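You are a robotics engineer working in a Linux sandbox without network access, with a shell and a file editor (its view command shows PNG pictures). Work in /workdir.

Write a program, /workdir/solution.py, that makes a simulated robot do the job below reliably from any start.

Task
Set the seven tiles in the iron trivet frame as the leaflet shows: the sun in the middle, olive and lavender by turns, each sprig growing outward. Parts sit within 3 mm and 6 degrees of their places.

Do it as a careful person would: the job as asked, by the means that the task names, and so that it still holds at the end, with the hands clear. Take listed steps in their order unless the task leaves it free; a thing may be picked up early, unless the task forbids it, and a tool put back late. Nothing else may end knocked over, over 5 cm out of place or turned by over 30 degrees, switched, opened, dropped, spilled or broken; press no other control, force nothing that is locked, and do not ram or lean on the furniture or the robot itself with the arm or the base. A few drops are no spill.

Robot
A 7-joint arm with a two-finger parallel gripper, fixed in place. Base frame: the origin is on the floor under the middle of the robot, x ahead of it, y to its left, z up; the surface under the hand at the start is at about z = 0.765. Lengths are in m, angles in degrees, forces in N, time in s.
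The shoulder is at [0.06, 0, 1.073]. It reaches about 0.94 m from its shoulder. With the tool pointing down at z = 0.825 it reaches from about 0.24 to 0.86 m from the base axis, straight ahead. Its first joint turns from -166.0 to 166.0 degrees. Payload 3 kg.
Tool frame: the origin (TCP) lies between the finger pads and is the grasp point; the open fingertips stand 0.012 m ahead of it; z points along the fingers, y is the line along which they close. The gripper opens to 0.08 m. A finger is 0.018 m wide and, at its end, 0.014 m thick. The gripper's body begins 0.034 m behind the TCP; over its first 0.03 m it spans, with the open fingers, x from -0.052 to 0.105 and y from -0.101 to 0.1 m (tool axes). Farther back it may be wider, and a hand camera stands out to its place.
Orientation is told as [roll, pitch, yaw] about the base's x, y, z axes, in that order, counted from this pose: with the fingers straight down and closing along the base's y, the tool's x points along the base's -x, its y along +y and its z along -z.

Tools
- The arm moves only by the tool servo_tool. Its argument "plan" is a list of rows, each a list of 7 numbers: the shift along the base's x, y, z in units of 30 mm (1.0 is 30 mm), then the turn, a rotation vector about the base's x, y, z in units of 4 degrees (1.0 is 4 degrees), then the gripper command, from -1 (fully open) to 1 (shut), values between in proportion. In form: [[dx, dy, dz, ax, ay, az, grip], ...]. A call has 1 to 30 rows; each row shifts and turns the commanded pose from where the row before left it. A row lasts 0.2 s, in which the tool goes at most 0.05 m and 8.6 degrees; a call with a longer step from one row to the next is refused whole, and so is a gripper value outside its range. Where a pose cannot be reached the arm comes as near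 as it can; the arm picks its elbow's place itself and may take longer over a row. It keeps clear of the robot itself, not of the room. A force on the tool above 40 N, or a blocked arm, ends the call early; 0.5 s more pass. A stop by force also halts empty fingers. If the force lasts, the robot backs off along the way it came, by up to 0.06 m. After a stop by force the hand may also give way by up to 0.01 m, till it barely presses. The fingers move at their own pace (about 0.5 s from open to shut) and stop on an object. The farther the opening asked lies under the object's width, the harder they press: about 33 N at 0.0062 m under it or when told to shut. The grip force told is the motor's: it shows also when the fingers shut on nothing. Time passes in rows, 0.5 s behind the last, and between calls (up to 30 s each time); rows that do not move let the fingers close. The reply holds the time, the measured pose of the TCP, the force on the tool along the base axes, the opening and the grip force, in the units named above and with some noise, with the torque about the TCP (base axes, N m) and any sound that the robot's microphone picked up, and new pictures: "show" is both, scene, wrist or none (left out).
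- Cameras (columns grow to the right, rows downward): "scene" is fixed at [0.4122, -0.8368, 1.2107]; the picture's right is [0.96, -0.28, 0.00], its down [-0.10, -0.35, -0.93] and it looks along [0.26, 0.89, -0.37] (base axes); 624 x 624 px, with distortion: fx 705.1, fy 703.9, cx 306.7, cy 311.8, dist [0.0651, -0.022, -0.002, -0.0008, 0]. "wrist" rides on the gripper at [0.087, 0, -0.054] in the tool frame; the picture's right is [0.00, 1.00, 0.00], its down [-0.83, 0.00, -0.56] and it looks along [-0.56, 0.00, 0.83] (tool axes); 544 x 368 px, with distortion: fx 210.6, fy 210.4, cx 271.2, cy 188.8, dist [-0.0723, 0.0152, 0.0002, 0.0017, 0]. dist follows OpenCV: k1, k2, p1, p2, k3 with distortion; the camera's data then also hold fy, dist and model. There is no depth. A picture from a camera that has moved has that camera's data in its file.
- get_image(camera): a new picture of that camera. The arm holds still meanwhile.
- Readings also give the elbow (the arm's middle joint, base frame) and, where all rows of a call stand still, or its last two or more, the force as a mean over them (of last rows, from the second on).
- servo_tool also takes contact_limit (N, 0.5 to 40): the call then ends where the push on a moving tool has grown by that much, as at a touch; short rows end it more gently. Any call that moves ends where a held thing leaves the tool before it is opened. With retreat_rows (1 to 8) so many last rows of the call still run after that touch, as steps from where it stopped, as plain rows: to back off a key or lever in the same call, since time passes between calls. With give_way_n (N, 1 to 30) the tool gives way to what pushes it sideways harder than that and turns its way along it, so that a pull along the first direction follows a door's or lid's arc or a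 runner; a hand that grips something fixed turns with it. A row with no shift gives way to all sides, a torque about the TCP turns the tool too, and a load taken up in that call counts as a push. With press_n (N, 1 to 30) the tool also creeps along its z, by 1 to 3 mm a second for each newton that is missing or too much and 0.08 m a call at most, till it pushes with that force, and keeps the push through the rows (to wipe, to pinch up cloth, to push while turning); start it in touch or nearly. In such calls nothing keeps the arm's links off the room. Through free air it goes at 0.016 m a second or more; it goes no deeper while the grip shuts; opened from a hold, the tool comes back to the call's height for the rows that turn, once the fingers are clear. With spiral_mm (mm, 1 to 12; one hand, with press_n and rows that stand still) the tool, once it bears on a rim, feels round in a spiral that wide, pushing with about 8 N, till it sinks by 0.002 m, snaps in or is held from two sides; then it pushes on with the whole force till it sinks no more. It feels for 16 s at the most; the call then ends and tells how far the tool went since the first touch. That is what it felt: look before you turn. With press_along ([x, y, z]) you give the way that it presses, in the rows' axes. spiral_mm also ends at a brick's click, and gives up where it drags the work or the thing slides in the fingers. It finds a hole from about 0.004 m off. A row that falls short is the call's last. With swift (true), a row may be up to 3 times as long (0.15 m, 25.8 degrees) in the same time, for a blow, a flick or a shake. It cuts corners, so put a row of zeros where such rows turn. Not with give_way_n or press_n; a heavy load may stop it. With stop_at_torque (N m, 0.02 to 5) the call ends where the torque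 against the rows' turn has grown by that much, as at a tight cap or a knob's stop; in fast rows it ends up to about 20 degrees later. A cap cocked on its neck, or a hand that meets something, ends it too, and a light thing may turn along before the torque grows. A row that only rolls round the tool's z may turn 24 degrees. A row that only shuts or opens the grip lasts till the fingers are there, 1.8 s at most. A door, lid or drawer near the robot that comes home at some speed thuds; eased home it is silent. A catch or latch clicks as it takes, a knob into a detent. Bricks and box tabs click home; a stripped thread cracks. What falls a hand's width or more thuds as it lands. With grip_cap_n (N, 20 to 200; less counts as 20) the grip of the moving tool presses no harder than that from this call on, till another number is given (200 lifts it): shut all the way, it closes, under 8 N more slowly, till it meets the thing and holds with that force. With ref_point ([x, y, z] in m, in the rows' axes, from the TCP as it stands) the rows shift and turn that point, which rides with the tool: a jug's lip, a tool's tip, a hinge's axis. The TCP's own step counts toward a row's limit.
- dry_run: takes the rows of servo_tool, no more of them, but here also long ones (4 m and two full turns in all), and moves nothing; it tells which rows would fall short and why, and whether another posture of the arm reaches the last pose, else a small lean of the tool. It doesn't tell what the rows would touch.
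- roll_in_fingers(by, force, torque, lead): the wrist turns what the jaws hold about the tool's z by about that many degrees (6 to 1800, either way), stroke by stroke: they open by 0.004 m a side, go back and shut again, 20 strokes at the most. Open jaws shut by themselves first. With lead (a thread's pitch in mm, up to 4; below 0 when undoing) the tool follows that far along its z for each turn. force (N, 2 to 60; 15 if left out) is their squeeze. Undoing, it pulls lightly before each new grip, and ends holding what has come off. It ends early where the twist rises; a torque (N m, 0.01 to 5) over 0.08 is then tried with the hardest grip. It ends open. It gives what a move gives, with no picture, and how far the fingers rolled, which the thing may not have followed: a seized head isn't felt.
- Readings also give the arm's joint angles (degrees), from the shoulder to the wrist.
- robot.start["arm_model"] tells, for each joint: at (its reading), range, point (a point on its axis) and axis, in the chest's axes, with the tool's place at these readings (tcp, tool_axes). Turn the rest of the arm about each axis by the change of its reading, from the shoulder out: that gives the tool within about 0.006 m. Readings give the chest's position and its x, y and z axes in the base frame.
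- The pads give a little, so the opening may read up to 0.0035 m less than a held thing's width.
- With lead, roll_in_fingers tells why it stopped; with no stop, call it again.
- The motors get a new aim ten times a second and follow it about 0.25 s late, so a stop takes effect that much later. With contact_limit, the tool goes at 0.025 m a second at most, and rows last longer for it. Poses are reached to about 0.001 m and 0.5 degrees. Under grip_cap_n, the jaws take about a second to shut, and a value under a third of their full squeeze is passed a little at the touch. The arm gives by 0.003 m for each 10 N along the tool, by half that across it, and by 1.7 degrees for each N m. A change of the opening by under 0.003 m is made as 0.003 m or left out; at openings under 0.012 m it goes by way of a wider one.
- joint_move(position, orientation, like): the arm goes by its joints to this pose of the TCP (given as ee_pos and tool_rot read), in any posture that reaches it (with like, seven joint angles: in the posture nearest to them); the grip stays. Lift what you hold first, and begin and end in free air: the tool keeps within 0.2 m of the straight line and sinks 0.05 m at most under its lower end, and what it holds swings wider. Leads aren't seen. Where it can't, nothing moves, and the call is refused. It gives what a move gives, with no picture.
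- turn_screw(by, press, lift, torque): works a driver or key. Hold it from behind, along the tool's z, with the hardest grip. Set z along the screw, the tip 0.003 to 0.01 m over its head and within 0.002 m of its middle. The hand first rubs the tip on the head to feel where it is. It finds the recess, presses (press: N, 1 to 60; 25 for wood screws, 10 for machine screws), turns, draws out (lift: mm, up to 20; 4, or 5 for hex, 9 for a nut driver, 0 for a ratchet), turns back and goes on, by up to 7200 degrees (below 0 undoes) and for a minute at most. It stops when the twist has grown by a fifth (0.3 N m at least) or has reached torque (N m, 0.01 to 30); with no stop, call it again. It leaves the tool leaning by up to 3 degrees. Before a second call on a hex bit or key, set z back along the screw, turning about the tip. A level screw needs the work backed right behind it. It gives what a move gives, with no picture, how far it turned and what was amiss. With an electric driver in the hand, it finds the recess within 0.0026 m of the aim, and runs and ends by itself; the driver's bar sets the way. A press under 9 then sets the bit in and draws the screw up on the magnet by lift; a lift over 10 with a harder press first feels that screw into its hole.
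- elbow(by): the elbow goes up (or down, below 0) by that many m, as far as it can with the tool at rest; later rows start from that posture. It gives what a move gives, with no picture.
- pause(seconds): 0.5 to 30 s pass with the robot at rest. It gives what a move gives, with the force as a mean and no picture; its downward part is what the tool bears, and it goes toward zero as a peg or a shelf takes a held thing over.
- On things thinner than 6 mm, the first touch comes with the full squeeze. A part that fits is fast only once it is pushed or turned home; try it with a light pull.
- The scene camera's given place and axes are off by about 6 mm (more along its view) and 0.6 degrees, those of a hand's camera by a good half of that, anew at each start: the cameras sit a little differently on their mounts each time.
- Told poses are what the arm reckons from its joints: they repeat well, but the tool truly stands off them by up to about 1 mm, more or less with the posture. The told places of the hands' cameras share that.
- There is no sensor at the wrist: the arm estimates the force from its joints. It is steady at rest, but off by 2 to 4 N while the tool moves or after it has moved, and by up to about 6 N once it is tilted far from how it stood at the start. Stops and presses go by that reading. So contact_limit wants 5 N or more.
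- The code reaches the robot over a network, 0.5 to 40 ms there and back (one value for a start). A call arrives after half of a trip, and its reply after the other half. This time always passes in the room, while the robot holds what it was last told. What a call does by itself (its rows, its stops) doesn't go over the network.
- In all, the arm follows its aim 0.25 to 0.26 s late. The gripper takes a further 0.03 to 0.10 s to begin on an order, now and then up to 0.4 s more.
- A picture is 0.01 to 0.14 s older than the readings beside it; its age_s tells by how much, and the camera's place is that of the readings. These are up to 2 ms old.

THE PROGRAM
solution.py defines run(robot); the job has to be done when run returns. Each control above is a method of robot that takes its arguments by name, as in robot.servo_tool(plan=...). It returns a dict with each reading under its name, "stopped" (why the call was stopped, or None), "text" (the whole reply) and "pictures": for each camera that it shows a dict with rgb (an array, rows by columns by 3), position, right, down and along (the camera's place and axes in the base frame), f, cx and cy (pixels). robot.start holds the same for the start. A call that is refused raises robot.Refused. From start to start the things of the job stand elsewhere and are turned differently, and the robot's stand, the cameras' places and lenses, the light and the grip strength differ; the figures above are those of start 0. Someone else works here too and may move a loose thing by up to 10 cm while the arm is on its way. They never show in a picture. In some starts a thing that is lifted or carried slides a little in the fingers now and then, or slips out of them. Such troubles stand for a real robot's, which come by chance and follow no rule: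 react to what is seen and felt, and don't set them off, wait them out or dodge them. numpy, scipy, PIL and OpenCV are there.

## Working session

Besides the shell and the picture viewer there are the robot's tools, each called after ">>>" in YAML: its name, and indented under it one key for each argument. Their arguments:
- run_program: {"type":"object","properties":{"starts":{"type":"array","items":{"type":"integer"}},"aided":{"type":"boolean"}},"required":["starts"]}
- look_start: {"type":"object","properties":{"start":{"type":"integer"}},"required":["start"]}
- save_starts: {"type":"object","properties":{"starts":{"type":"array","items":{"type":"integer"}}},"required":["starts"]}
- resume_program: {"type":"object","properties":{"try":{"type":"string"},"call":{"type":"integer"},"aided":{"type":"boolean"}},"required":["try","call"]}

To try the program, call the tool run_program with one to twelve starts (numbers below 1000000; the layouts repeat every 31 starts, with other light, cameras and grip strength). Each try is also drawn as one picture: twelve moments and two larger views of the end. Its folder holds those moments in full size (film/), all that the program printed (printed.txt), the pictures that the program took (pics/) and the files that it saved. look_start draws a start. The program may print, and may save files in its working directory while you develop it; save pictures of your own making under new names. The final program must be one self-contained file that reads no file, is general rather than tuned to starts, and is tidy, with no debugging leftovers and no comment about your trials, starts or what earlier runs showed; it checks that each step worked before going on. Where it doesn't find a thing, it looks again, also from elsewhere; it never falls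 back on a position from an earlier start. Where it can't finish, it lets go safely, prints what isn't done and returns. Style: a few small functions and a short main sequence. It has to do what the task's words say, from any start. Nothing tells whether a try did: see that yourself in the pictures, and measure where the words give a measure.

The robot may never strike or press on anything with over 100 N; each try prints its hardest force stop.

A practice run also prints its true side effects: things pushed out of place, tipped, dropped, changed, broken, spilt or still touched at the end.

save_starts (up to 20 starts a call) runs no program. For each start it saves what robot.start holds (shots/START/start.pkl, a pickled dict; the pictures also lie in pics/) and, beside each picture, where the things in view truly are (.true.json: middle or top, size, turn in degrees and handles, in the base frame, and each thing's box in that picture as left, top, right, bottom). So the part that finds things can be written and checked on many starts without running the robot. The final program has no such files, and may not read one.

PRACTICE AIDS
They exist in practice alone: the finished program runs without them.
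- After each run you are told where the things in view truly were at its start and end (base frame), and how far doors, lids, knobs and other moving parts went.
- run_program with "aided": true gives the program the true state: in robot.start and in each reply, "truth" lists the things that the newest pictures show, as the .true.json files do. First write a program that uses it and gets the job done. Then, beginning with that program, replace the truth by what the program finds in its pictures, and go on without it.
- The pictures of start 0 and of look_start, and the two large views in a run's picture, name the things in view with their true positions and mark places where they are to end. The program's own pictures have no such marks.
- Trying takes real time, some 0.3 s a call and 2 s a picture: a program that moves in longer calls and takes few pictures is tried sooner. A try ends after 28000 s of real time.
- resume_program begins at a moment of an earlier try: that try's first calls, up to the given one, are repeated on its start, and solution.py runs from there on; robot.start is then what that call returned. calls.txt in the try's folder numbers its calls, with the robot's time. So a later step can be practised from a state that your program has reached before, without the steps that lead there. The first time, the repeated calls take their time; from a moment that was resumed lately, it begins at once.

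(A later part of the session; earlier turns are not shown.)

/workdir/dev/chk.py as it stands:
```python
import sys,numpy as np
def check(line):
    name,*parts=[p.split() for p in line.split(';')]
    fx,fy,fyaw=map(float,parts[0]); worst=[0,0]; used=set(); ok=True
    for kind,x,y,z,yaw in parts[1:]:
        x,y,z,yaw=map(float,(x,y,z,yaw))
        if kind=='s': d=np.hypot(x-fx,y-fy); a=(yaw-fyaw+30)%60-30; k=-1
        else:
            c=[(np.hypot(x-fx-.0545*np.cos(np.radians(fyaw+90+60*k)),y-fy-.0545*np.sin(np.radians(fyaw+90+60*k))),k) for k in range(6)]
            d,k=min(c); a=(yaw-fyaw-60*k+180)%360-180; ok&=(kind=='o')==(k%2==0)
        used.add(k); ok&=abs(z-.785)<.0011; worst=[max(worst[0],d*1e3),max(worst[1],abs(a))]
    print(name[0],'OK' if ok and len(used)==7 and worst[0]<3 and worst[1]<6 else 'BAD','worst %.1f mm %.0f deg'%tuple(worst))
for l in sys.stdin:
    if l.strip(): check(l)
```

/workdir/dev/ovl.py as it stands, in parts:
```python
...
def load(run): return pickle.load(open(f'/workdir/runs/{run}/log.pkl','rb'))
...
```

>>> run_program:
  starts: [6223,6221,6216,6215,6214,6208,6210,6220,6230,6202,6213,6227]

```text
start 6223: the program ran to its end; ended at 452 s after 225 calls; force stops 0; side effects: none; picture: runs/024_start6223/film.png
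truly, at the start (base frame, m): iron trivet frame middle [0.433, 0.515, 0.773], turned -46.0 degrees; sun tile middle [0.563, 0.407, 0.781], turned -36.0 degrees; olive tile middle [0.236, 0.682, 0.781], turned -54.0 degrees; lavender tile middle [0.549, 0.32, 0.781], turned -116.0 degrees; olive tile middle [0.652, 0.415, 0.781], turned 69.0 degrees; lavender tile middle [0.318, 0.757, 0.781], turned -97.0 degrees; olive tile middle [0.689, 0.488, 0.781], turned 127.0 degrees; lavender tile middle [0.412, 0.79, 0.781], turned 87.0 degrees; painted tile tray middle [0.332, 0.736, 0.771], turned -57.0 degrees; painted tile tray middle [0.607, 0.411, 0.771], turned -46.0 degrees
truly, at the end (base frame, m): iron trivet frame middle [0.433, 0.515, 0.773], turned -46.0 degrees; sun tile middle [0.433, 0.515, 0.785], turned -46.0 degrees; olive tile middle [0.472, 0.552, 0.785], turned -46.0 degrees; lavender tile middle [0.42, 0.567, 0.785], turned 14.0 degrees; olive tile middle [0.381, 0.53, 0.785], turned 74.0 degrees; lavender tile middle [0.394, 0.477, 0.785], turned 134.0 degrees; olive tile middle [0.446, 0.462, 0.785], turned -166.0 degrees; lavender tile middle [0.484, 0.5, 0.785], turned -106.0 degrees; painted tile tray middle [0.607, 0.411, 0.771], turned -46.0 degrees; painted tile tray middle [0.332, 0.736, 0.771], turned -57.0 degrees; trivet leaflet middle [0.737, 0.792, 0.898], turned -46.0 degrees
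set tile 1 of 7 (sun)
set tile 2 of 7 (olive)
set tile 3 of 7 (lavender)
set tile 4 of 7 (olive)
set tile 5 of 7 (lavender)
set tile 6 of 7 (olive)
setback: the tile needs another grip
set tile 7 of 7 (lavender)
all seven tiles are set

start 6221: the program ran to its end; ended at 502 s after 239 calls; force stops 0; side effects: none; picture: runs/024_start6221/film.png
truly, at the start (base frame, m): iron trivet frame middle [0.397, 0.55, 0.773], turned -46.0 degrees; sun tile middle [0.527, 0.442, 0.781], turned -36.0 degrees; olive tile middle [0.246, 0.649, 0.781], turned 4.0 degrees; lavender tile middle [0.513, 0.356, 0.781], turned -116.0 degrees; olive tile middle [0.589, 0.403, 0.781], turned 40.0 degrees; lavender tile middle [0.283, 0.747, 0.781], turned -86.0 degrees; olive tile middle [0.645, 0.513, 0.781], turned -99.0 degrees; lavender tile middle [0.381, 0.796, 0.781], turned -54.0 degrees; painted tile tray middle [0.572, 0.446, 0.771], turned -46.0 degrees
truly, at the end (base frame, m): iron trivet frame middle [0.397, 0.55, 0.773], turned -46.0 degrees; sun tile middle [0.397, 0.55, 0.785], turned -46.0 degrees; olive tile middle [0.437, 0.588, 0.785], turned -46.0 degrees; lavender tile middle [0.45, 0.535, 0.785], turned -105.0 degrees; olive tile middle [0.345, 0.565, 0.785], turned 74.0 degrees; lavender tile middle [0.384, 0.603, 0.785], turned 13.0 degrees; olive tile middle [0.41, 0.497, 0.785], turned -167.0 degrees; lavender tile middle [0.358, 0.512, 0.785], turned 133.0 degrees; painted tile tray middle [0.3, 0.729, 0.771], turned -46.0 degrees; painted tile tray middle [0.572, 0.446, 0.771], turned -46.0 degrees; trivet leaflet middle [0.625, 0.826, 0.898], turned -44.0 degrees
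set tile 1 of 7 (sun)
setback: the olive tile is not where it was seen
set tile 2 of 7 (olive)
set tile 3 of 7 (lavender)
set tile 4 of 7 (olive)
setback: the tile needs another grip
set tile 5 of 7 (lavender)
set tile 6 of 7 (olive)
set tile 7 of 7 (lavender)
all seven tiles are set

start 6216: the program ran to its end; ended at 534 s after 255 calls; force stops 0; side effects: none; picture: runs/024_start6216/film.png
truly, at the start (base frame, m): iron trivet frame middle [0.479, -0.397, 0.773], turned -136.0 degrees; sun tile middle [0.371, -0.527, 0.781], turned -126.0 degrees; olive tile middle [0.612, -0.248, 0.781], turned 47.0 degrees; lavender tile middle [0.285, -0.514, 0.781], turned 154.0 degrees; olive tile middle [0.379, -0.617, 0.781], turned -21.0 degrees; lavender tile middle [0.7, -0.269, 0.781], turned -174.0 degrees; olive tile middle [0.466, -0.631, 0.781], turned -111.0 degrees; lavender tile middle [0.77, -0.357, 0.781], turned -34.0 degrees; painted tile tray middle [0.375, -0.572, 0.771], turned -136.0 degrees
truly, at the end (base frame, m): iron trivet frame middle [0.479, -0.397, 0.773], turned -136.0 degrees; sun tile middle [0.479, -0.397, 0.785], turned -136.0 degrees; olive tile middle [0.494, -0.345, 0.785], turned -16.0 degrees; lavender tile middle [0.532, -0.384, 0.785], turned -76.0 degrees; olive tile middle [0.427, -0.41, 0.785], turned 104.0 degrees; lavender tile middle [0.442, -0.358, 0.785], turned 44.0 degrees; olive tile middle [0.517, -0.437, 0.785], turned -136.0 degrees; lavender tile middle [0.465, -0.45, 0.785], turned 164.0 degrees; painted tile tray middle [0.375, -0.572, 0.771], turned -136.0 degrees; painted tile tray middle [0.682, -0.287, 0.771], turned -134.0 degrees; trivet leaflet middle [0.7, -0.668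, 0.898], turned -133.0 degrees
setback: the tile slipped from the fingers
set tile 1 of 7 (sun)
setback: the tile slipped from the fingers
set tile 2 of 7 (olive)
setback: the tile slipped from the fingers
set tile 3 of 7 (lavender)
set tile 4 of 7 (olive)
set tile 5 of 7 (lavender)
set tile 6 of 7 (olive)
set tile 7 of 7 (lavender)
all seven tiles are set

start 6215: the program ran to its end; ended at 426 s after 217 calls; force stops 0; side effects: none; picture: runs/024_start6215/film.png
truly, at the start (base frame, m): iron trivet frame middle [0.468, 0.48, 0.773], turned -46.0 degrees; sun tile middle [0.598, 0.372, 0.781], turned -36.0 degrees; olive tile middle [0.316, 0.578, 0.781], turned 4.0 degrees; lavender tile middle [0.584, 0.285, 0.781], turned -116.0 degrees; olive tile middle [0.687, 0.38, 0.781], turned 69.0 degrees; lavender tile middle [0.354, 0.676, 0.781], turned -86.0 degrees; olive tile middle [0.701, 0.466, 0.781], turned -21.0 degrees; lavender tile middle [0.455, 0.708, 0.781], turned -151.0 degrees; painted tile tray middle [0.643, 0.376, 0.771], turned -46.0 degrees; painted tile tray middle [0.371, 0.658, 0.771], turned -46.0 degrees
truly, at the end (base frame, m): iron trivet frame middle [0.468, 0.48, 0.773], turned -46.0 degrees; sun tile middle [0.468, 0.479, 0.785], turned -46.0 degrees; olive tile middle [0.507, 0.517, 0.785], turned -47.0 degrees; lavender tile middle [0.455, 0.532, 0.785], turned 14.0 degrees; olive tile middle [0.416, 0.495, 0.785], turned 74.0 degrees; lavender tile middle [0.429, 0.443, 0.785], turned 134.0 degrees; olive tile middle [0.48, 0.427, 0.785], turned -167.0 degrees; lavender tile middle [0.521, 0.465, 0.785], turned -107.0 degrees; painted tile tray middle [0.371, 0.658, 0.771], turned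 -46.0 degrees; painted tile tray middle [0.643, 0.376, 0.771], turned -46.0 degrees; trivet leaflet middle [0.686, 0.763, 0.898], turned -47.0 degrees
set tile 1 of 7 (sun)
set tile 2 of 7 (olive)
set tile 3 of 7 (lavender)
set tile 4 of 7 (olive)
set tile 5 of 7 (lavender)
set tile 6 of 7 (olive)
setback: the lavender tile is not where it was seen
set tile 7 of 7 (lavender)
all seven tiles are set

start 6214: the program ran to its end; ended at 391 s after 211 calls; force stops 0; side effects: none; picture: runs/024_start6214/film.png
truly, at the start (base frame, m): iron trivet frame middle [0.668, 0.059, 0.773], turned -90.0 degrees; sun tile middle [0.686, -0.111, 0.781], turned -81.0 degrees; olive tile middle [0.633, 0.235, 0.781], turned -41.0 degrees; lavender tile middle [0.614, -0.162, 0.781], turned -161.0 degrees; olive tile middle [0.754, -0.168, 0.781], turned 24.0 degrees; lavender tile middle [0.729, 0.278, 0.781], turned -131.0 degrees; olive tile middle [0.825, -0.117, 0.781], turned -66.0 degrees; lavender tile middle [0.823, 0.229, 0.781], turned 164.0 degrees
truly, at the end (base frame, m): iron trivet frame middle [0.668, 0.059, 0.773], turned -90.0 degrees; sun tile middle [0.669, 0.059, 0.785], turned -90.0 degrees; olive tile middle [0.723, 0.059, 0.785], turned -90.0 degrees; lavender tile middle [0.696, 0.106, 0.785], turned -30.0 degrees; olive tile middle [0.641, 0.106, 0.785], turned 30.0 degrees; lavender tile middle [0.614, 0.059, 0.785], turned 90.0 degrees; olive tile middle [0.641, 0.013, 0.785], turned 150.0 degrees; lavender tile middle [0.695, 0.012, 0.785], turned -150.0 degrees; painted tile tray middle [0.728, 0.253, 0.771], turned -91.0 degrees; painted tile tray middle [0.72, -0.139, 0.771], turned -91.0 degrees; trivet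 leaflet middle [1.039, 0.053, 0.898], turned -103.0 degrees
set tile 1 of 7 (sun)
set tile 2 of 7 (olive)
set tile 3 of 7 (lavender)
set tile 4 of 7 (olive)
set tile 5 of 7 (lavender)
set tile 6 of 7 (olive)
set tile 7 of 7 (lavender)
all seven tiles are set

start 6208: the program ran to its end; ended at 439 s after 217 calls; force stops 0; side effects: none; picture: runs/024_start6208/film.png
truly, at the start (base frame, m): iron trivet frame middle [0.433, 0.515, 0.773], turned -46.0 degrees; sun tile middle [0.563, 0.407, 0.781], turned -36.0 degrees; olive tile middle [0.26, 0.616, 0.781], turned -34.0 degrees; lavender tile middle [0.549, 0.32, 0.781], turned -116.0 degrees; olive tile middle [0.652, 0.415, 0.781], turned 69.0 degrees; lavender tile middle [0.319, 0.712, 0.781], turned -86.0 degrees; olive tile middle [0.666, 0.502, 0.781], turned -21.0 degrees; lavender tile middle [0.42, 0.744, 0.781], turned -151.0 degrees; painted tile tray middle [0.336, 0.694, 0.771], turned -46.0 degrees
truly, at the end (base frame, m): iron trivet frame middle [0.433, 0.515, 0.773], turned -46.0 degrees; sun tile middle [0.433, 0.515, 0.785], turned -46.0 degrees; olive tile middle [0.472, 0.552, 0.785], turned -46.0 degrees; lavender tile middle [0.419, 0.567, 0.785], turned 13.0 degrees; olive tile middle [0.38, 0.53, 0.785], turned 74.0 degrees; lavender tile middle [0.393, 0.477, 0.785], turned 134.0 degrees; olive tile middle [0.446, 0.462, 0.785], turned -166.0 degrees; lavender tile middle [0.485, 0.499, 0.785], turned -106.0 degrees; painted tile tray middle [0.336, 0.694, 0.771], turned -46.0 degrees; painted tile tray middle [0.607, 0.411, 0.771], turned -46.0 degrees; trivet leaflet middle [0.723, 0.774, 0.898], turned -47.0 degrees
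set tile 1 of 7 (sun)
set tile 2 of 7 (olive)
set tile 3 of 7 (lavender)
set tile 4 of 7 (olive)
setback: the lavender tile is not where it was seen
set tile 5 of 7 (lavender)
set tile 6 of 7 (olive)
setback: the lavender tile is not where it was seen
set tile 7 of 7 (lavender)
all seven tiles are set

start 6210: the program ran to its end; ended at 447 s after 223 calls; force stops 0; side effects: none; picture: runs/024_start6210/film.png
truly, at the start (base frame, m): iron trivet frame middle [0.468, 0.479, 0.773], turned -46.0 degrees; sun tile middle [0.598, 0.371, 0.781], turned -36.0 degrees; olive tile middle [0.314, 0.582, 0.781], turned -158.0 degrees; lavender tile middle [0.584, 0.285, 0.781], turned -116.0 degrees; olive tile middle [0.687, 0.379, 0.781], turned 69.0 degrees; lavender tile middle [0.351, 0.701, 0.781], turned 118.0 degrees; olive tile middle [0.701, 0.466, 0.781], turned -21.0 degrees; lavender tile middle [0.461, 0.729, 0.781], turned -146.0 degrees
truly, at the end (base frame, m): iron trivet frame middle [0.468, 0.479, 0.773], turned -46.0 degrees; sun tile middle [0.468, 0.479, 0.785], turned -47.0 degrees; olive tile middle [0.508, 0.517, 0.785], turned -46.0 degrees; lavender tile middle [0.456, 0.532, 0.785], turned 14.0 degrees; olive tile middle [0.416, 0.495, 0.785], turned 73.0 degrees; lavender tile middle [0.429, 0.442, 0.785], turned 134.0 degrees; olive tile middle [0.48, 0.426, 0.785], turned -166.0 degrees; lavender tile middle [0.521, 0.464, 0.785], turned -106.0 degrees; painted tile tray middle [0.381, 0.673, 0.771], turned -41.0 degrees; painted tile tray middle [0.643, 0.375, 0.771], turned -46.0 degrees; trivet leaflet middle [0.71, 0.785, 0.898], turned -47.0 degrees
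set tile 1 of 7 (sun)
set tile 2 of 7 (olive)
setback: the tile slipped from the fingers
set tile 3 of 7 (lavender)
set tile 4 of 7 (olive)
set tile 5 of 7 (lavender)
set tile 6 of 7 (olive)
set tile 7 of 7 (lavender)
all seven tiles are set

start 6220: the program ran to its end; ended at 383 s after 203 calls; force stops 0; side effects: none; picture: runs/024_start6220/film.png
truly, at the start (base frame, m): iron trivet frame middle [0.551, 0.418, 0.773], turned -48.0 degrees; sun tile middle [0.669, 0.301, 0.781], turned -36.0 degrees; olive tile middle [0.375, 0.503, 0.781], turned -38.0 degrees; lavender tile middle [0.655, 0.214, 0.781], turned -116.0 degrees; olive tile middle [0.758, 0.309, 0.781], turned 69.0 degrees; lavender tile middle [0.438, 0.607, 0.781], turned 155.0 degrees; olive tile middle [0.772, 0.395, 0.781], turned -21.0 degrees; lavender tile middle [0.526, 0.637, 0.781], turned -151.0 degrees
truly, at the end (base frame, m): iron trivet frame middle [0.551, 0.418, 0.773], turned -48.0 degrees; sun tile middle [0.551, 0.418, 0.785], turned -48.0 degrees; olive tile middle [0.591, 0.455, 0.785], turned -48.0 degrees; lavender tile middle [0.54, 0.472, 0.785], turned 11.0 degrees; olive tile middle [0.499, 0.435, 0.785], turned 71.0 degrees; lavender tile middle [0.51, 0.382, 0.785], turned 131.0 degrees; olive tile middle [0.561, 0.365, 0.785], turned -168.0 degrees; lavender tile middle [0.602, 0.401, 0.785], turned -108.0 degrees; painted tile tray middle [0.713, 0.305, 0.771], turned -46.0 degrees; painted tile tray middle [0.442, 0.588, 0.771], turned -46.0 degrees; trivet leaflet middle [0.789, 0.672, 0.898], turned -41.0 degrees
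set tile 1 of 7 (sun)
set tile 2 of 7 (olive)
set tile 3 of 7 (lavender)
set tile 4 of 7 (olive)
set tile 5 of 7 (lavender)
set tile 6 of 7 (olive)
set tile 7 of 7 (lavender)
all seven tiles are set

start 6230: the program ran to its end; ended at 414 s after 216 calls; force stops 0; side effects: none; picture: runs/024_start6230/film.png
truly, at the start (base frame, m): iron trivet frame middle [0.546, 0.411, 0.773], turned -45.0 degrees; sun tile middle [0.669, 0.301, 0.781], turned -36.0 degrees; olive tile middle [0.381, 0.512, 0.781], turned 5.0 degrees; lavender tile middle [0.655, 0.214, 0.781], turned -116.0 degrees; olive tile middle [0.758, 0.309, 0.781], turned 69.0 degrees; lavender tile middle [0.411, 0.625, 0.781], turned -160.0 degrees; olive tile middle [0.772, 0.395, 0.781], turned -21.0 degrees; lavender tile middle [0.517, 0.645, 0.781], turned -150.0 degrees; painted tile tray middle [0.434, 0.594, 0.771], turned -45.0 degrees
truly, at the end (base frame, m): iron trivet frame middle [0.546, 0.411, 0.773], turned -45.0 degrees; sun tile middle [0.545, 0.41, 0.785], turned -45.0 degrees; olive tile middle [0.584, 0.449, 0.785], turned -45.0 degrees; lavender tile middle [0.531, 0.463, 0.785], turned 14.0 degrees; olive tile middle [0.493, 0.425, 0.785], turned 75.0 degrees; lavender tile middle [0.507, 0.373, 0.785], turned 135.0 degrees; olive tile middle [0.56, 0.358, 0.785], turned -164.0 degrees; lavender tile middle [0.599, 0.397, 0.785], turned -106.0 degrees; painted tile tray middle [0.713, 0.305, 0.771], turned -46.0 degrees; painted tile tray middle [0.434, 0.594, 0.771], turned -45.0 degrees; trivet leaflet middle [0.763, 0.702, 0.898], turned -58.0 degrees
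set tile 1 of 7 (sun)
set tile 2 of 7 (olive)
set tile 3 of 7 (lavender)
set tile 4 of 7 (olive)
set tile 5 of 7 (lavender)
set tile 6 of 7 (olive)
setback: the lavender tile is not where it was seen
set tile 7 of 7 (lavender)
all seven tiles are set

start 6202: the program ran to its end; ended at 411 s after 214 calls; force stops 1, the hardest at 40 N; side effects: none; picture: runs/024_start6202/film.png
truly, at the start (base frame, m): iron trivet frame middle [0.62, -0.042, 0.773], turned -91.0 degrees; sun tile middle [0.636, -0.21, 0.781], turned -81.0 degrees; olive tile middle [0.583, 0.135, 0.781], turned -41.0 degrees; lavender tile middle [0.564, -0.262, 0.781], turned -161.0 degrees; olive tile middle [0.704, -0.268, 0.781], turned 24.0 degrees; lavender tile middle [0.679, 0.178, 0.781], turned -131.0 degrees; olive tile middle [0.776, -0.216, 0.781], turned -66.0 degrees; lavender tile middle [0.764, 0.14, 0.781], turned 76.0 degrees; painted tile tray middle [0.678, 0.153, 0.771], turned -91.0 degrees; painted tile tray middle [0.67, -0.239, 0.771], turned -91.0 degrees
truly, at the end (base frame, m): iron trivet frame middle [0.62, -0.042, 0.773], turned -91.0 degrees; sun tile middle [0.62, -0.042, 0.785], turned -91.0 degrees; olive tile middle [0.592, -0.089, 0.785], turned 148.0 degrees; lavender tile middle [0.648, 0.005, 0.785], turned -31.0 degrees; olive tile middle [0.594, 0.006, 0.785], turned 29.0 degrees; lavender tile middle [0.646, -0.089, 0.785], turned -152.0 degrees; olive tile middle [0.675, -0.043, 0.785], turned -91.0 degrees; lavender tile middle [0.566, -0.041, 0.785], turned 89.0 degrees; painted tile tray middle [0.67, -0.239, 0.771], turned -91.0 degrees; painted tile tray middle [0.678, 0.153, 0.771], turned -91.0 degrees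; trivet leaflet middle [1.001, -0.063, 0.898], turned -96.0 degrees
set tile 1 of 7 (sun)
set tile 2 of 7 (olive)
set tile 3 of 7 (lavender)
setback: the olive tile is not where it was seen
set tile 4 of 7 (olive)
set tile 5 of 7 (lavender)
set tile 6 of 7 (olive)
set tile 7 of 7 (lavender)
all seven tiles are set

start 6213: the program ran to its end; ended at 413 s after 221 calls; force stops 0; side effects: none; picture: runs/024_start6213/film.png
truly, at the start (base frame, m): iron trivet frame middle [0.62, 0.008, 0.773], turned -91.0 degrees; sun tile middle [0.636, -0.161, 0.781], turned -81.0 degrees; olive tile middle [0.583, 0.185, 0.781], turned -41.0 degrees; lavender tile middle [0.564, -0.212, 0.781], turned -161.0 degrees; olive tile middle [0.704, -0.218, 0.781], turned 24.0 degrees; lavender tile middle [0.679, 0.228, 0.781], turned -131.0 degrees; olive tile middle [0.775, -0.167, 0.781], turned -66.0 degrees; lavender tile middle [0.773, 0.179, 0.781], turned 164.0 degrees; painted tile tray middle [0.67, -0.189, 0.771], turned -91.0 degrees
truly, at the end (base frame, m): iron trivet frame middle [0.62, 0.008, 0.773], turned -91.0 degrees; sun tile middle [0.62, 0.008, 0.785], turned -91.0 degrees; olive tile middle [0.675, 0.006, 0.785], turned -91.0 degrees; lavender tile middle [0.648, 0.054, 0.785], turned -32.0 degrees; olive tile middle [0.594, 0.056, 0.785], turned 29.0 degrees; lavender tile middle [0.565, 0.009, 0.785], turned 89.0 degrees; olive tile middle [0.592, -0.039, 0.785], turned 149.0 degrees; lavender tile middle [0.646, -0.041, 0.785], turned -151.0 degrees; painted tile tray middle [0.678, 0.203, 0.771], turned -91.0 degrees; painted tile tray middle [0.67, -0.189, 0.771], turned -91.0 degrees; trivet leaflet middle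 [1.011, -0.001, 0.898], turned -95.0 degrees
set tile 1 of 7 (sun)
set tile 2 of 7 (olive)
set tile 3 of 7 (lavender)
set tile 4 of 7 (olive)
set tile 5 of 7 (lavender)
set tile 6 of 7 (olive)
set tile 7 of 7 (lavender)
all seven tiles are set

start 6227: the program ran to its end; ended at 484 s after 253 calls; force stops 0; side effects: none; picture: runs/024_start6227/film.png
truly, at the start (base frame, m): iron trivet frame middle [0.62, -0.042, 0.773], turned -91.0 degrees; sun tile middle [0.636, -0.21, 0.781], turned -81.0 degrees; olive tile middle [0.583, 0.135, 0.781], turned -41.0 degrees; lavender tile middle [0.564, -0.262, 0.781], turned -161.0 degrees; olive tile middle [0.704, -0.268, 0.781], turned 24.0 degrees; lavender tile middle [0.678, 0.168, 0.781], turned -101.0 degrees; olive tile middle [0.776, -0.216, 0.781], turned -66.0 degrees; lavender tile middle [0.773, 0.129, 0.781], turned 164.0 degrees; painted tile tray middle [0.67, -0.239, 0.771], turned -91.0 degrees
truly, at the end (base frame, m): iron trivet frame middle [0.555, -0.051, 0.773], turned -92.0 degrees; sun tile middle [0.555, -0.051, 0.785], turned -92.0 degrees; olive tile middle [0.526, -0.098, 0.785], turned 148.0 degrees; lavender tile middle [0.501, -0.05, 0.785], turned 88.0 degrees; olive tile middle [0.529, -0.004, 0.785], turned 28.0 degrees; lavender tile middle [0.583, -0.005, 0.785], turned -31.0 degrees; olive tile middle [0.61, -0.053, 0.785], turned -92.0 degrees; lavender tile middle [0.581, -0.099, 0.785], turned -152.0 degrees; painted tile tray middle [0.67, -0.239, 0.771], turned -91.0 degrees; painted tile tray middle [0.678, 0.153, 0.771], turned -91.0 degrees; trivet leaflet middle [0.956, -0.073, 0.898], turned -93.0 degrees
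setback: the frame did not stay in its place
set tile 1 of 7 (sun)
setback: the tile slipped from the fingers
set tile 2 of 7 (olive)
set tile 3 of 7 (lavender)
set tile 4 of 7 (olive)
set tile 5 of 7 (lavender)
set tile 6 of 7 (olive)
set tile 7 of 7 (lavender)
all seven tiles are set
```

```bash
cd /workdir/dev && md5sum ../solution.py cand_024.py && ls ../runs/024_start6227 && python3 chk.py <<'E'
6223; .433 .515 -46; s .433 .515 .785 -46; o .472 .552 .785 -46; l .42 .567 .785 14; o .381 .53 .785 74; l .394 .477 .785 134; o .446 .462 .785 -166; l .484 .5 .785 -106
6221; .397 .55 -46; s .397 .55 .785 -46; o .437 .588 .785 -46; l .45 .535 .785 -105; o .345 .565 .785 74; l .384 .603 .785 13; o .41 .497 .785 -167; l .358 .512 .785 133
6216; .479 -.397 -136; s .479 -.397 .785 -136; o .494 -.345 .785 -16; l .532 -.384 .785 -76; o .427 -.41 .785 104; l .442 -.358 .785 44; o .517 -.437 .785 -136; l .465 -.45 .785 164
6215; .468 .48 -46; s .468 .479 .785 -46; o .507 .517 .785 -47; l .455 .532 .785 14; o .416 .495 .785 74; l .429 .443 .785 134; o .48 .427 .785 -167; l .521 .465 .785 -107
6214; .668 .059 -90; s .669 .059 .785 -90; o .723 .059 .785 -90; l .696 .106 .785 -30; o .641 .106 .785 30; l .614 .059 .785 90; o .641 .013 .785 150; l .695 .012 .785 -150
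6208; .433 .515 -46; s .433 .515 .785 -46; o .472 .552 .785 -46; l .419 .567 .785 13; o .38 .53 .785 74; l .393 .477 .785 134; o .446 .462 .785 -166; l .485 .499 .785 -106
6210; .468 .479 -46; s .468 .479 .785 -47; o .508 .517 .785 -46; l .456 .532 .785 14; o .416 .495 .785 73; l .429 .442 .785 134; o .48 .426 .785 -166; l .521 .464 .785 -106
6220; .551 .418 -48; s .551 .418 .785 -48; o .591 .455 .785 -48; l .54 .472 .785 11; o .499 .435 .785 71; l .51 .382 .785 131; o .561 .365 .785 -168; l .602 .401 .785 -108
6230; .546 .411 -45; s .545 .41 .785 -45; o .584 .449 .785 -45; l .531 .463 .785 14; o .493 .425 .785 75; l .507 .373 .785 135; o .56 .358 .785 -164; l .599 .397 .785 -106
6202; .62 -.042 -91; s .62 -.042 .785 -91; o .592 -.089 .785 148; l .648 .005 .785 -31; o .594 .006 .785 29; l .646 -.089 .785 -152; o .675 -.043 .785 -91; l .566 -.041 .785 89
6213; .62 .008 -91; s .62 .008 .785 -91; o .675 .006 .785 -91; l .648 .054 .785 -32; o .594 .056 .785 29; l .565 .009 .785 89; o .592 -.039 .785 149; l .646 -.041 .785 -151
6227; .555 -.051 -92; s .555 -.051 .785 -92; o .526 -.098 .785 148; l .501 -.05 .785 88; o .529 -.004 .785 28; l .583 -.005 .785 -31; o .61 -.053 .785 -92; l .581 -.099 .785 -152
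E
echo; grep -n -i "stop" ../runs/024_start6202/calls.txt | head -30; echo; head -24 ../runs/024_start6202/calls.txt | cut -c1-220; echo; head -30 ../runs/024_start6227/calls.txt | cut -c1-220
```

```text
18c84347bc1b33536d9c1eafed2bfcb0  ../solution.py
18c84347bc1b33536d9c1eafed2bfcb0  cand_024.py
calls.txt
film
film.png
pics
printed.txt
solution.py
6223 OK worst 1.4 mm 0 deg
6221 OK worst 0.8 mm 1 deg
6216 OK worst 1.2 mm 0 deg
6215 OK worst 1.2 mm 1 deg
6214 OK worst 1.2 mm 0 deg
6208 OK worst 1.2 mm 1 deg
6210 OK worst 1.2 mm 1 deg
6220 OK worst 1.4 mm 1 deg
6230 OK worst 1.4 mm 1 deg
6202 OK worst 0.8 mm 1 deg
6213 OK worst 1.4 mm 1 deg
6227 OK worst 1.2 mm 1 deg


1 0.8 s servo_tool
2 3.4 s servo_tool
3 4.1 s servo_tool
4 6.0 s servo_tool
5 6.7 s servo_tool
6 8.4 s servo_tool
7 9.5 s servo_tool
8 11.0 s servo_tool
9 14.8 s servo_tool
10 15.9 s servo_tool
11 17.0 s servo_tool
12 19.7 s servo_tool
13 20.4 s servo_tool
14 23.0 s servo_tool
15 23.7 s servo_tool
16 26.0 s servo_tool
17 26.7 s servo_tool
18 29.4 s servo_tool
19 30.2 s servo_tool
20 34.8 s servo_tool
21 35.5 s servo_tool
22 50.9 s servo_tool
23 51.6 s servo_tool
24 52.8 s servo_tool

1 0.8 s servo_tool
2 5.1 s servo_tool
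3 5.8 s servo_tool
4 8.3 s servo_tool
5 9.1 s servo_tool
6 10.9 s servo_tool
7 11.6 s servo_tool
8 13.4 s servo_tool
9 14.5 s servo_tool
10 16.0 s servo_tool
11 18.8 s servo_tool
12 19.9 s servo_tool
13 21.0 s servo_tool
14 23.7 s servo_tool
15 24.5 s servo_tool
16 27.0 s servo_tool
17 27.7 s servo_tool
18 30.1 s servo_tool
19 30.8 s servo_tool
20 33.7 s servo_tool
21 34.4 s servo_tool
22 36.2 s servo_tool
23 37.0 s servo_tool
24 42.2 s servo_tool
25 43.0 s servo_tool
26 44.8 s servo_tool
27 45.6 s servo_tool
28 47.3 s servo_tool
29 48.5 s servo_tool
30 50.0 s servo_tool
```

View /workdir/runs/024_start6227/film.png

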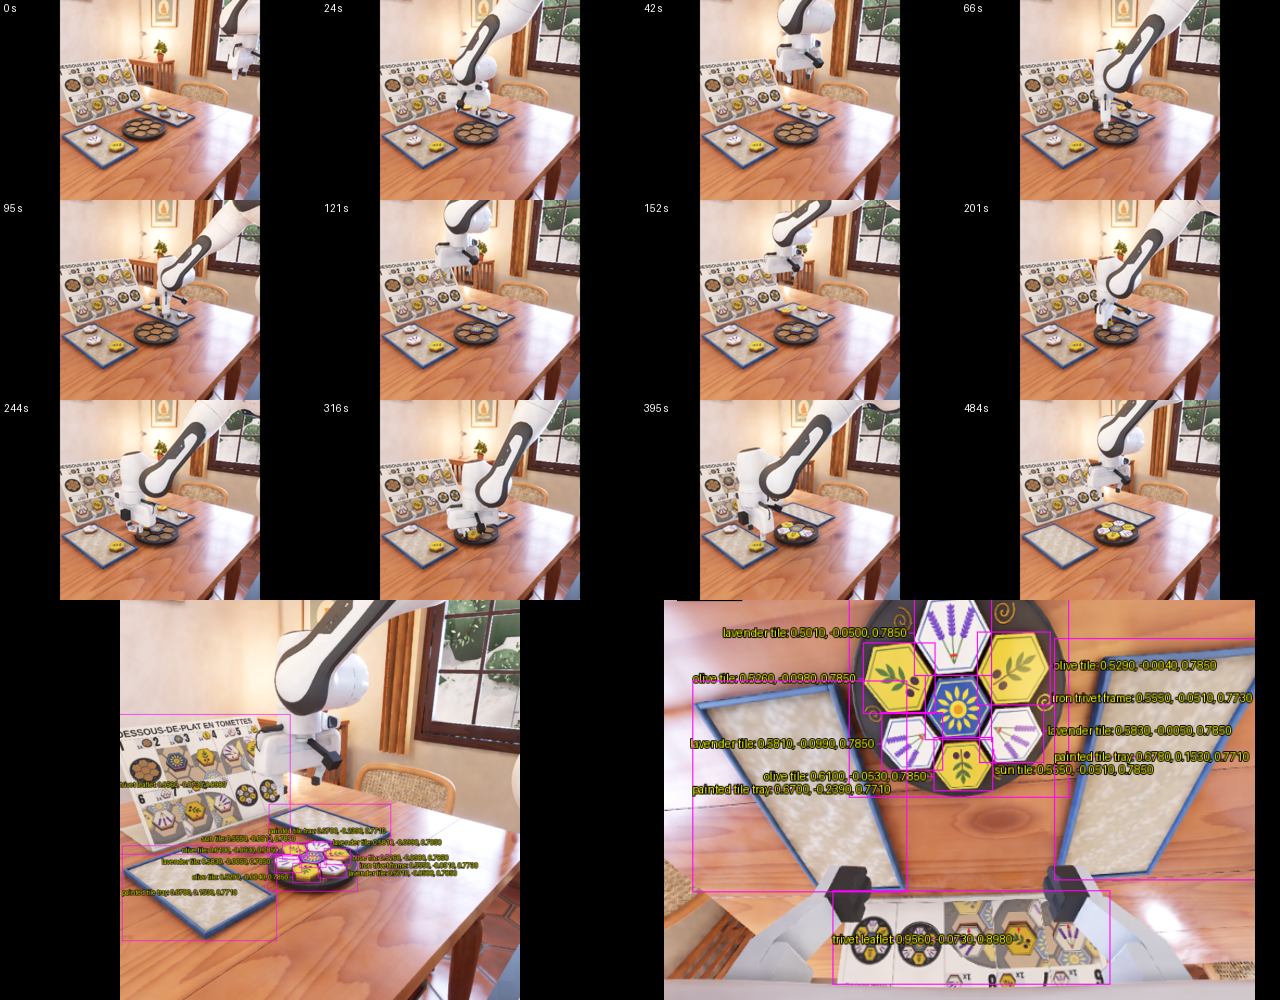

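```bash
cd /workdir && ls runs/024_start6227/pics | head -16; python3 - <<'E'
import glob,cv2,numpy as np,json
fs=sorted(glob.glob('runs/024_start6227/pics/*wrist.png'))[:6]
ims=[]
for f in fs:
    im=cv2.imread(f); cv2.putText(im,f.split('/')[-1],(8,24),0,0.7,(255,255,255),2); ims.append(im)
    try: print(f, json.load(open(f[:-4]+'.json'))['position'])
    except Exception as e: print(f,e)
cv2.imwrite('pics/moved6227.png',np.vstack([np.hstack(ims[:3]),np.hstack(ims[3:])]))
E
cmp solution.py runs/024_start6227/solution.py && echo same file as tried; grep -n "#" solution.py
```

```text
000_scene.json
000_scene.png
000_wrist.json
000_wrist.png
001_wrist.json
001_wrist.png
004_wrist.json
004_wrist.png
006_wrist.json
006_wrist.png
009_wrist.json
009_wrist.png
019_wrist.json
019_wrist.png
021_wrist.json
021_wrist.png
runs/024_start6227/pics/000_wrist.png [0.2466, -0.3162, 1.0701]
runs/024_start6227/pics/001_wrist.png [0.2466, -0.3162, 1.0701]
runs/024_start6227/pics/004_wrist.png [0.4233, 0.001, 1.124]
runs/024_start6227/pics/006_wrist.png [0.5087, -0.0338, 1.0718]
runs/024_start6227/pics/009_wrist.png [0.5519, -0.0382, 0.9509]
runs/024_start6227/pics/019_wrist.png [0.5974, -0.0052, 0.896]
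same file as tried
23:LEAFLET = ["sun"] + ["olive", "lavender"] * 3  # the middle, then anticlockwise from the far cell
27:WIDE, AJAR, EASED = 0.08, 0.064, 0.056  # jaw openings: to look, to go round a tile, to let go
28:DEEP, SHALLOW = 0.008, 0.003  # how far the fingertips reach below a tile's face
29:CARRY = 0.032  # a carried tile's height above its seat
30:BRISK, STEADY, SLOW, CREEP = 0.03, 0.012, 0.004, 0.0005  # travel per row
31:WORK_AREA = (-0.32, 0.25), (-0.42, 0.42)  # about the frame; farther back stands the leaflet
33:              (0, -0.15, 170), (0, 0.15, -70), (-0.15, 0.15, 40), (-0.15, -0.15, 40)]  # x, y, turn of the hand
38:# ---------------------------------------------------------------- geometry
119:# ------------------------------------------------------------------ vision
249:        seen = (seen * contrast(model, mask, blur) / contrast(seen, mask, blur))[mask]  # evens out glare
295:        extras = (0, 30) if guess.kind == "sun" else (0,)  # twelve petals: only the border tells the flats
392:# ------------------------------------------------------------------ motion
440:        self.hold = None  # the held tile, in the hand's axes
468:        else:  # joint friction leaves a small error, which the next move makes up for
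517:# ------------------------------------------------------------ choosing grips
545:# --------------------------------------------------------------------- job
550:        self.frame = self.bench = None  # the frame now, and as it first stood
551:        self.done = set()  # the cells that are filled
552:        self.seen, self.loose = [], []  # the tiles of the last survey, and those of them that are not seated
553:        self.tried = []  # hand poses already used for the present cell
554:        self.stray = None  # where to look first: a tile left the fingers there, or wants a closer look
```

View /workdir/pics/moved6227.png

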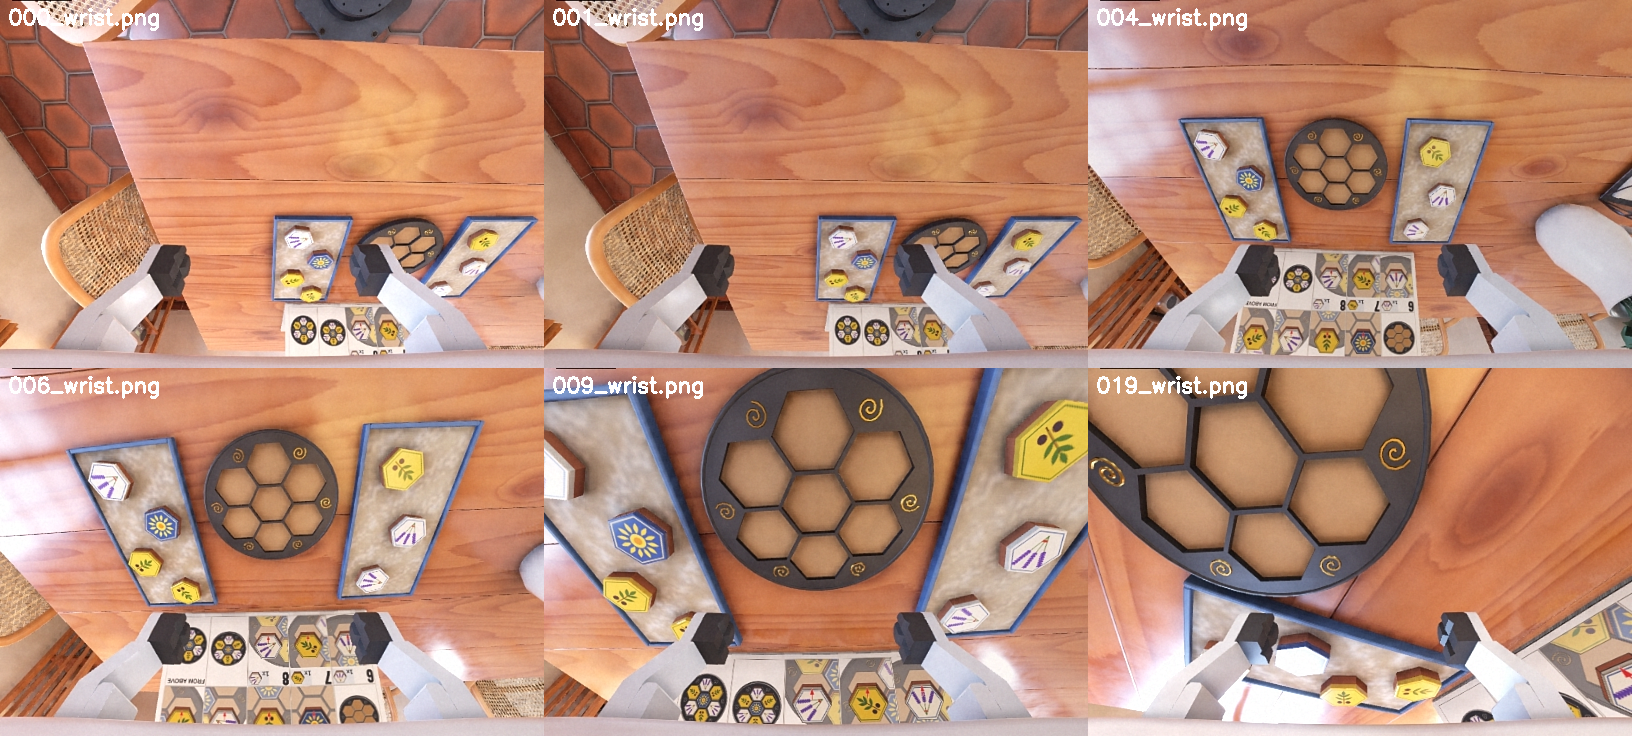

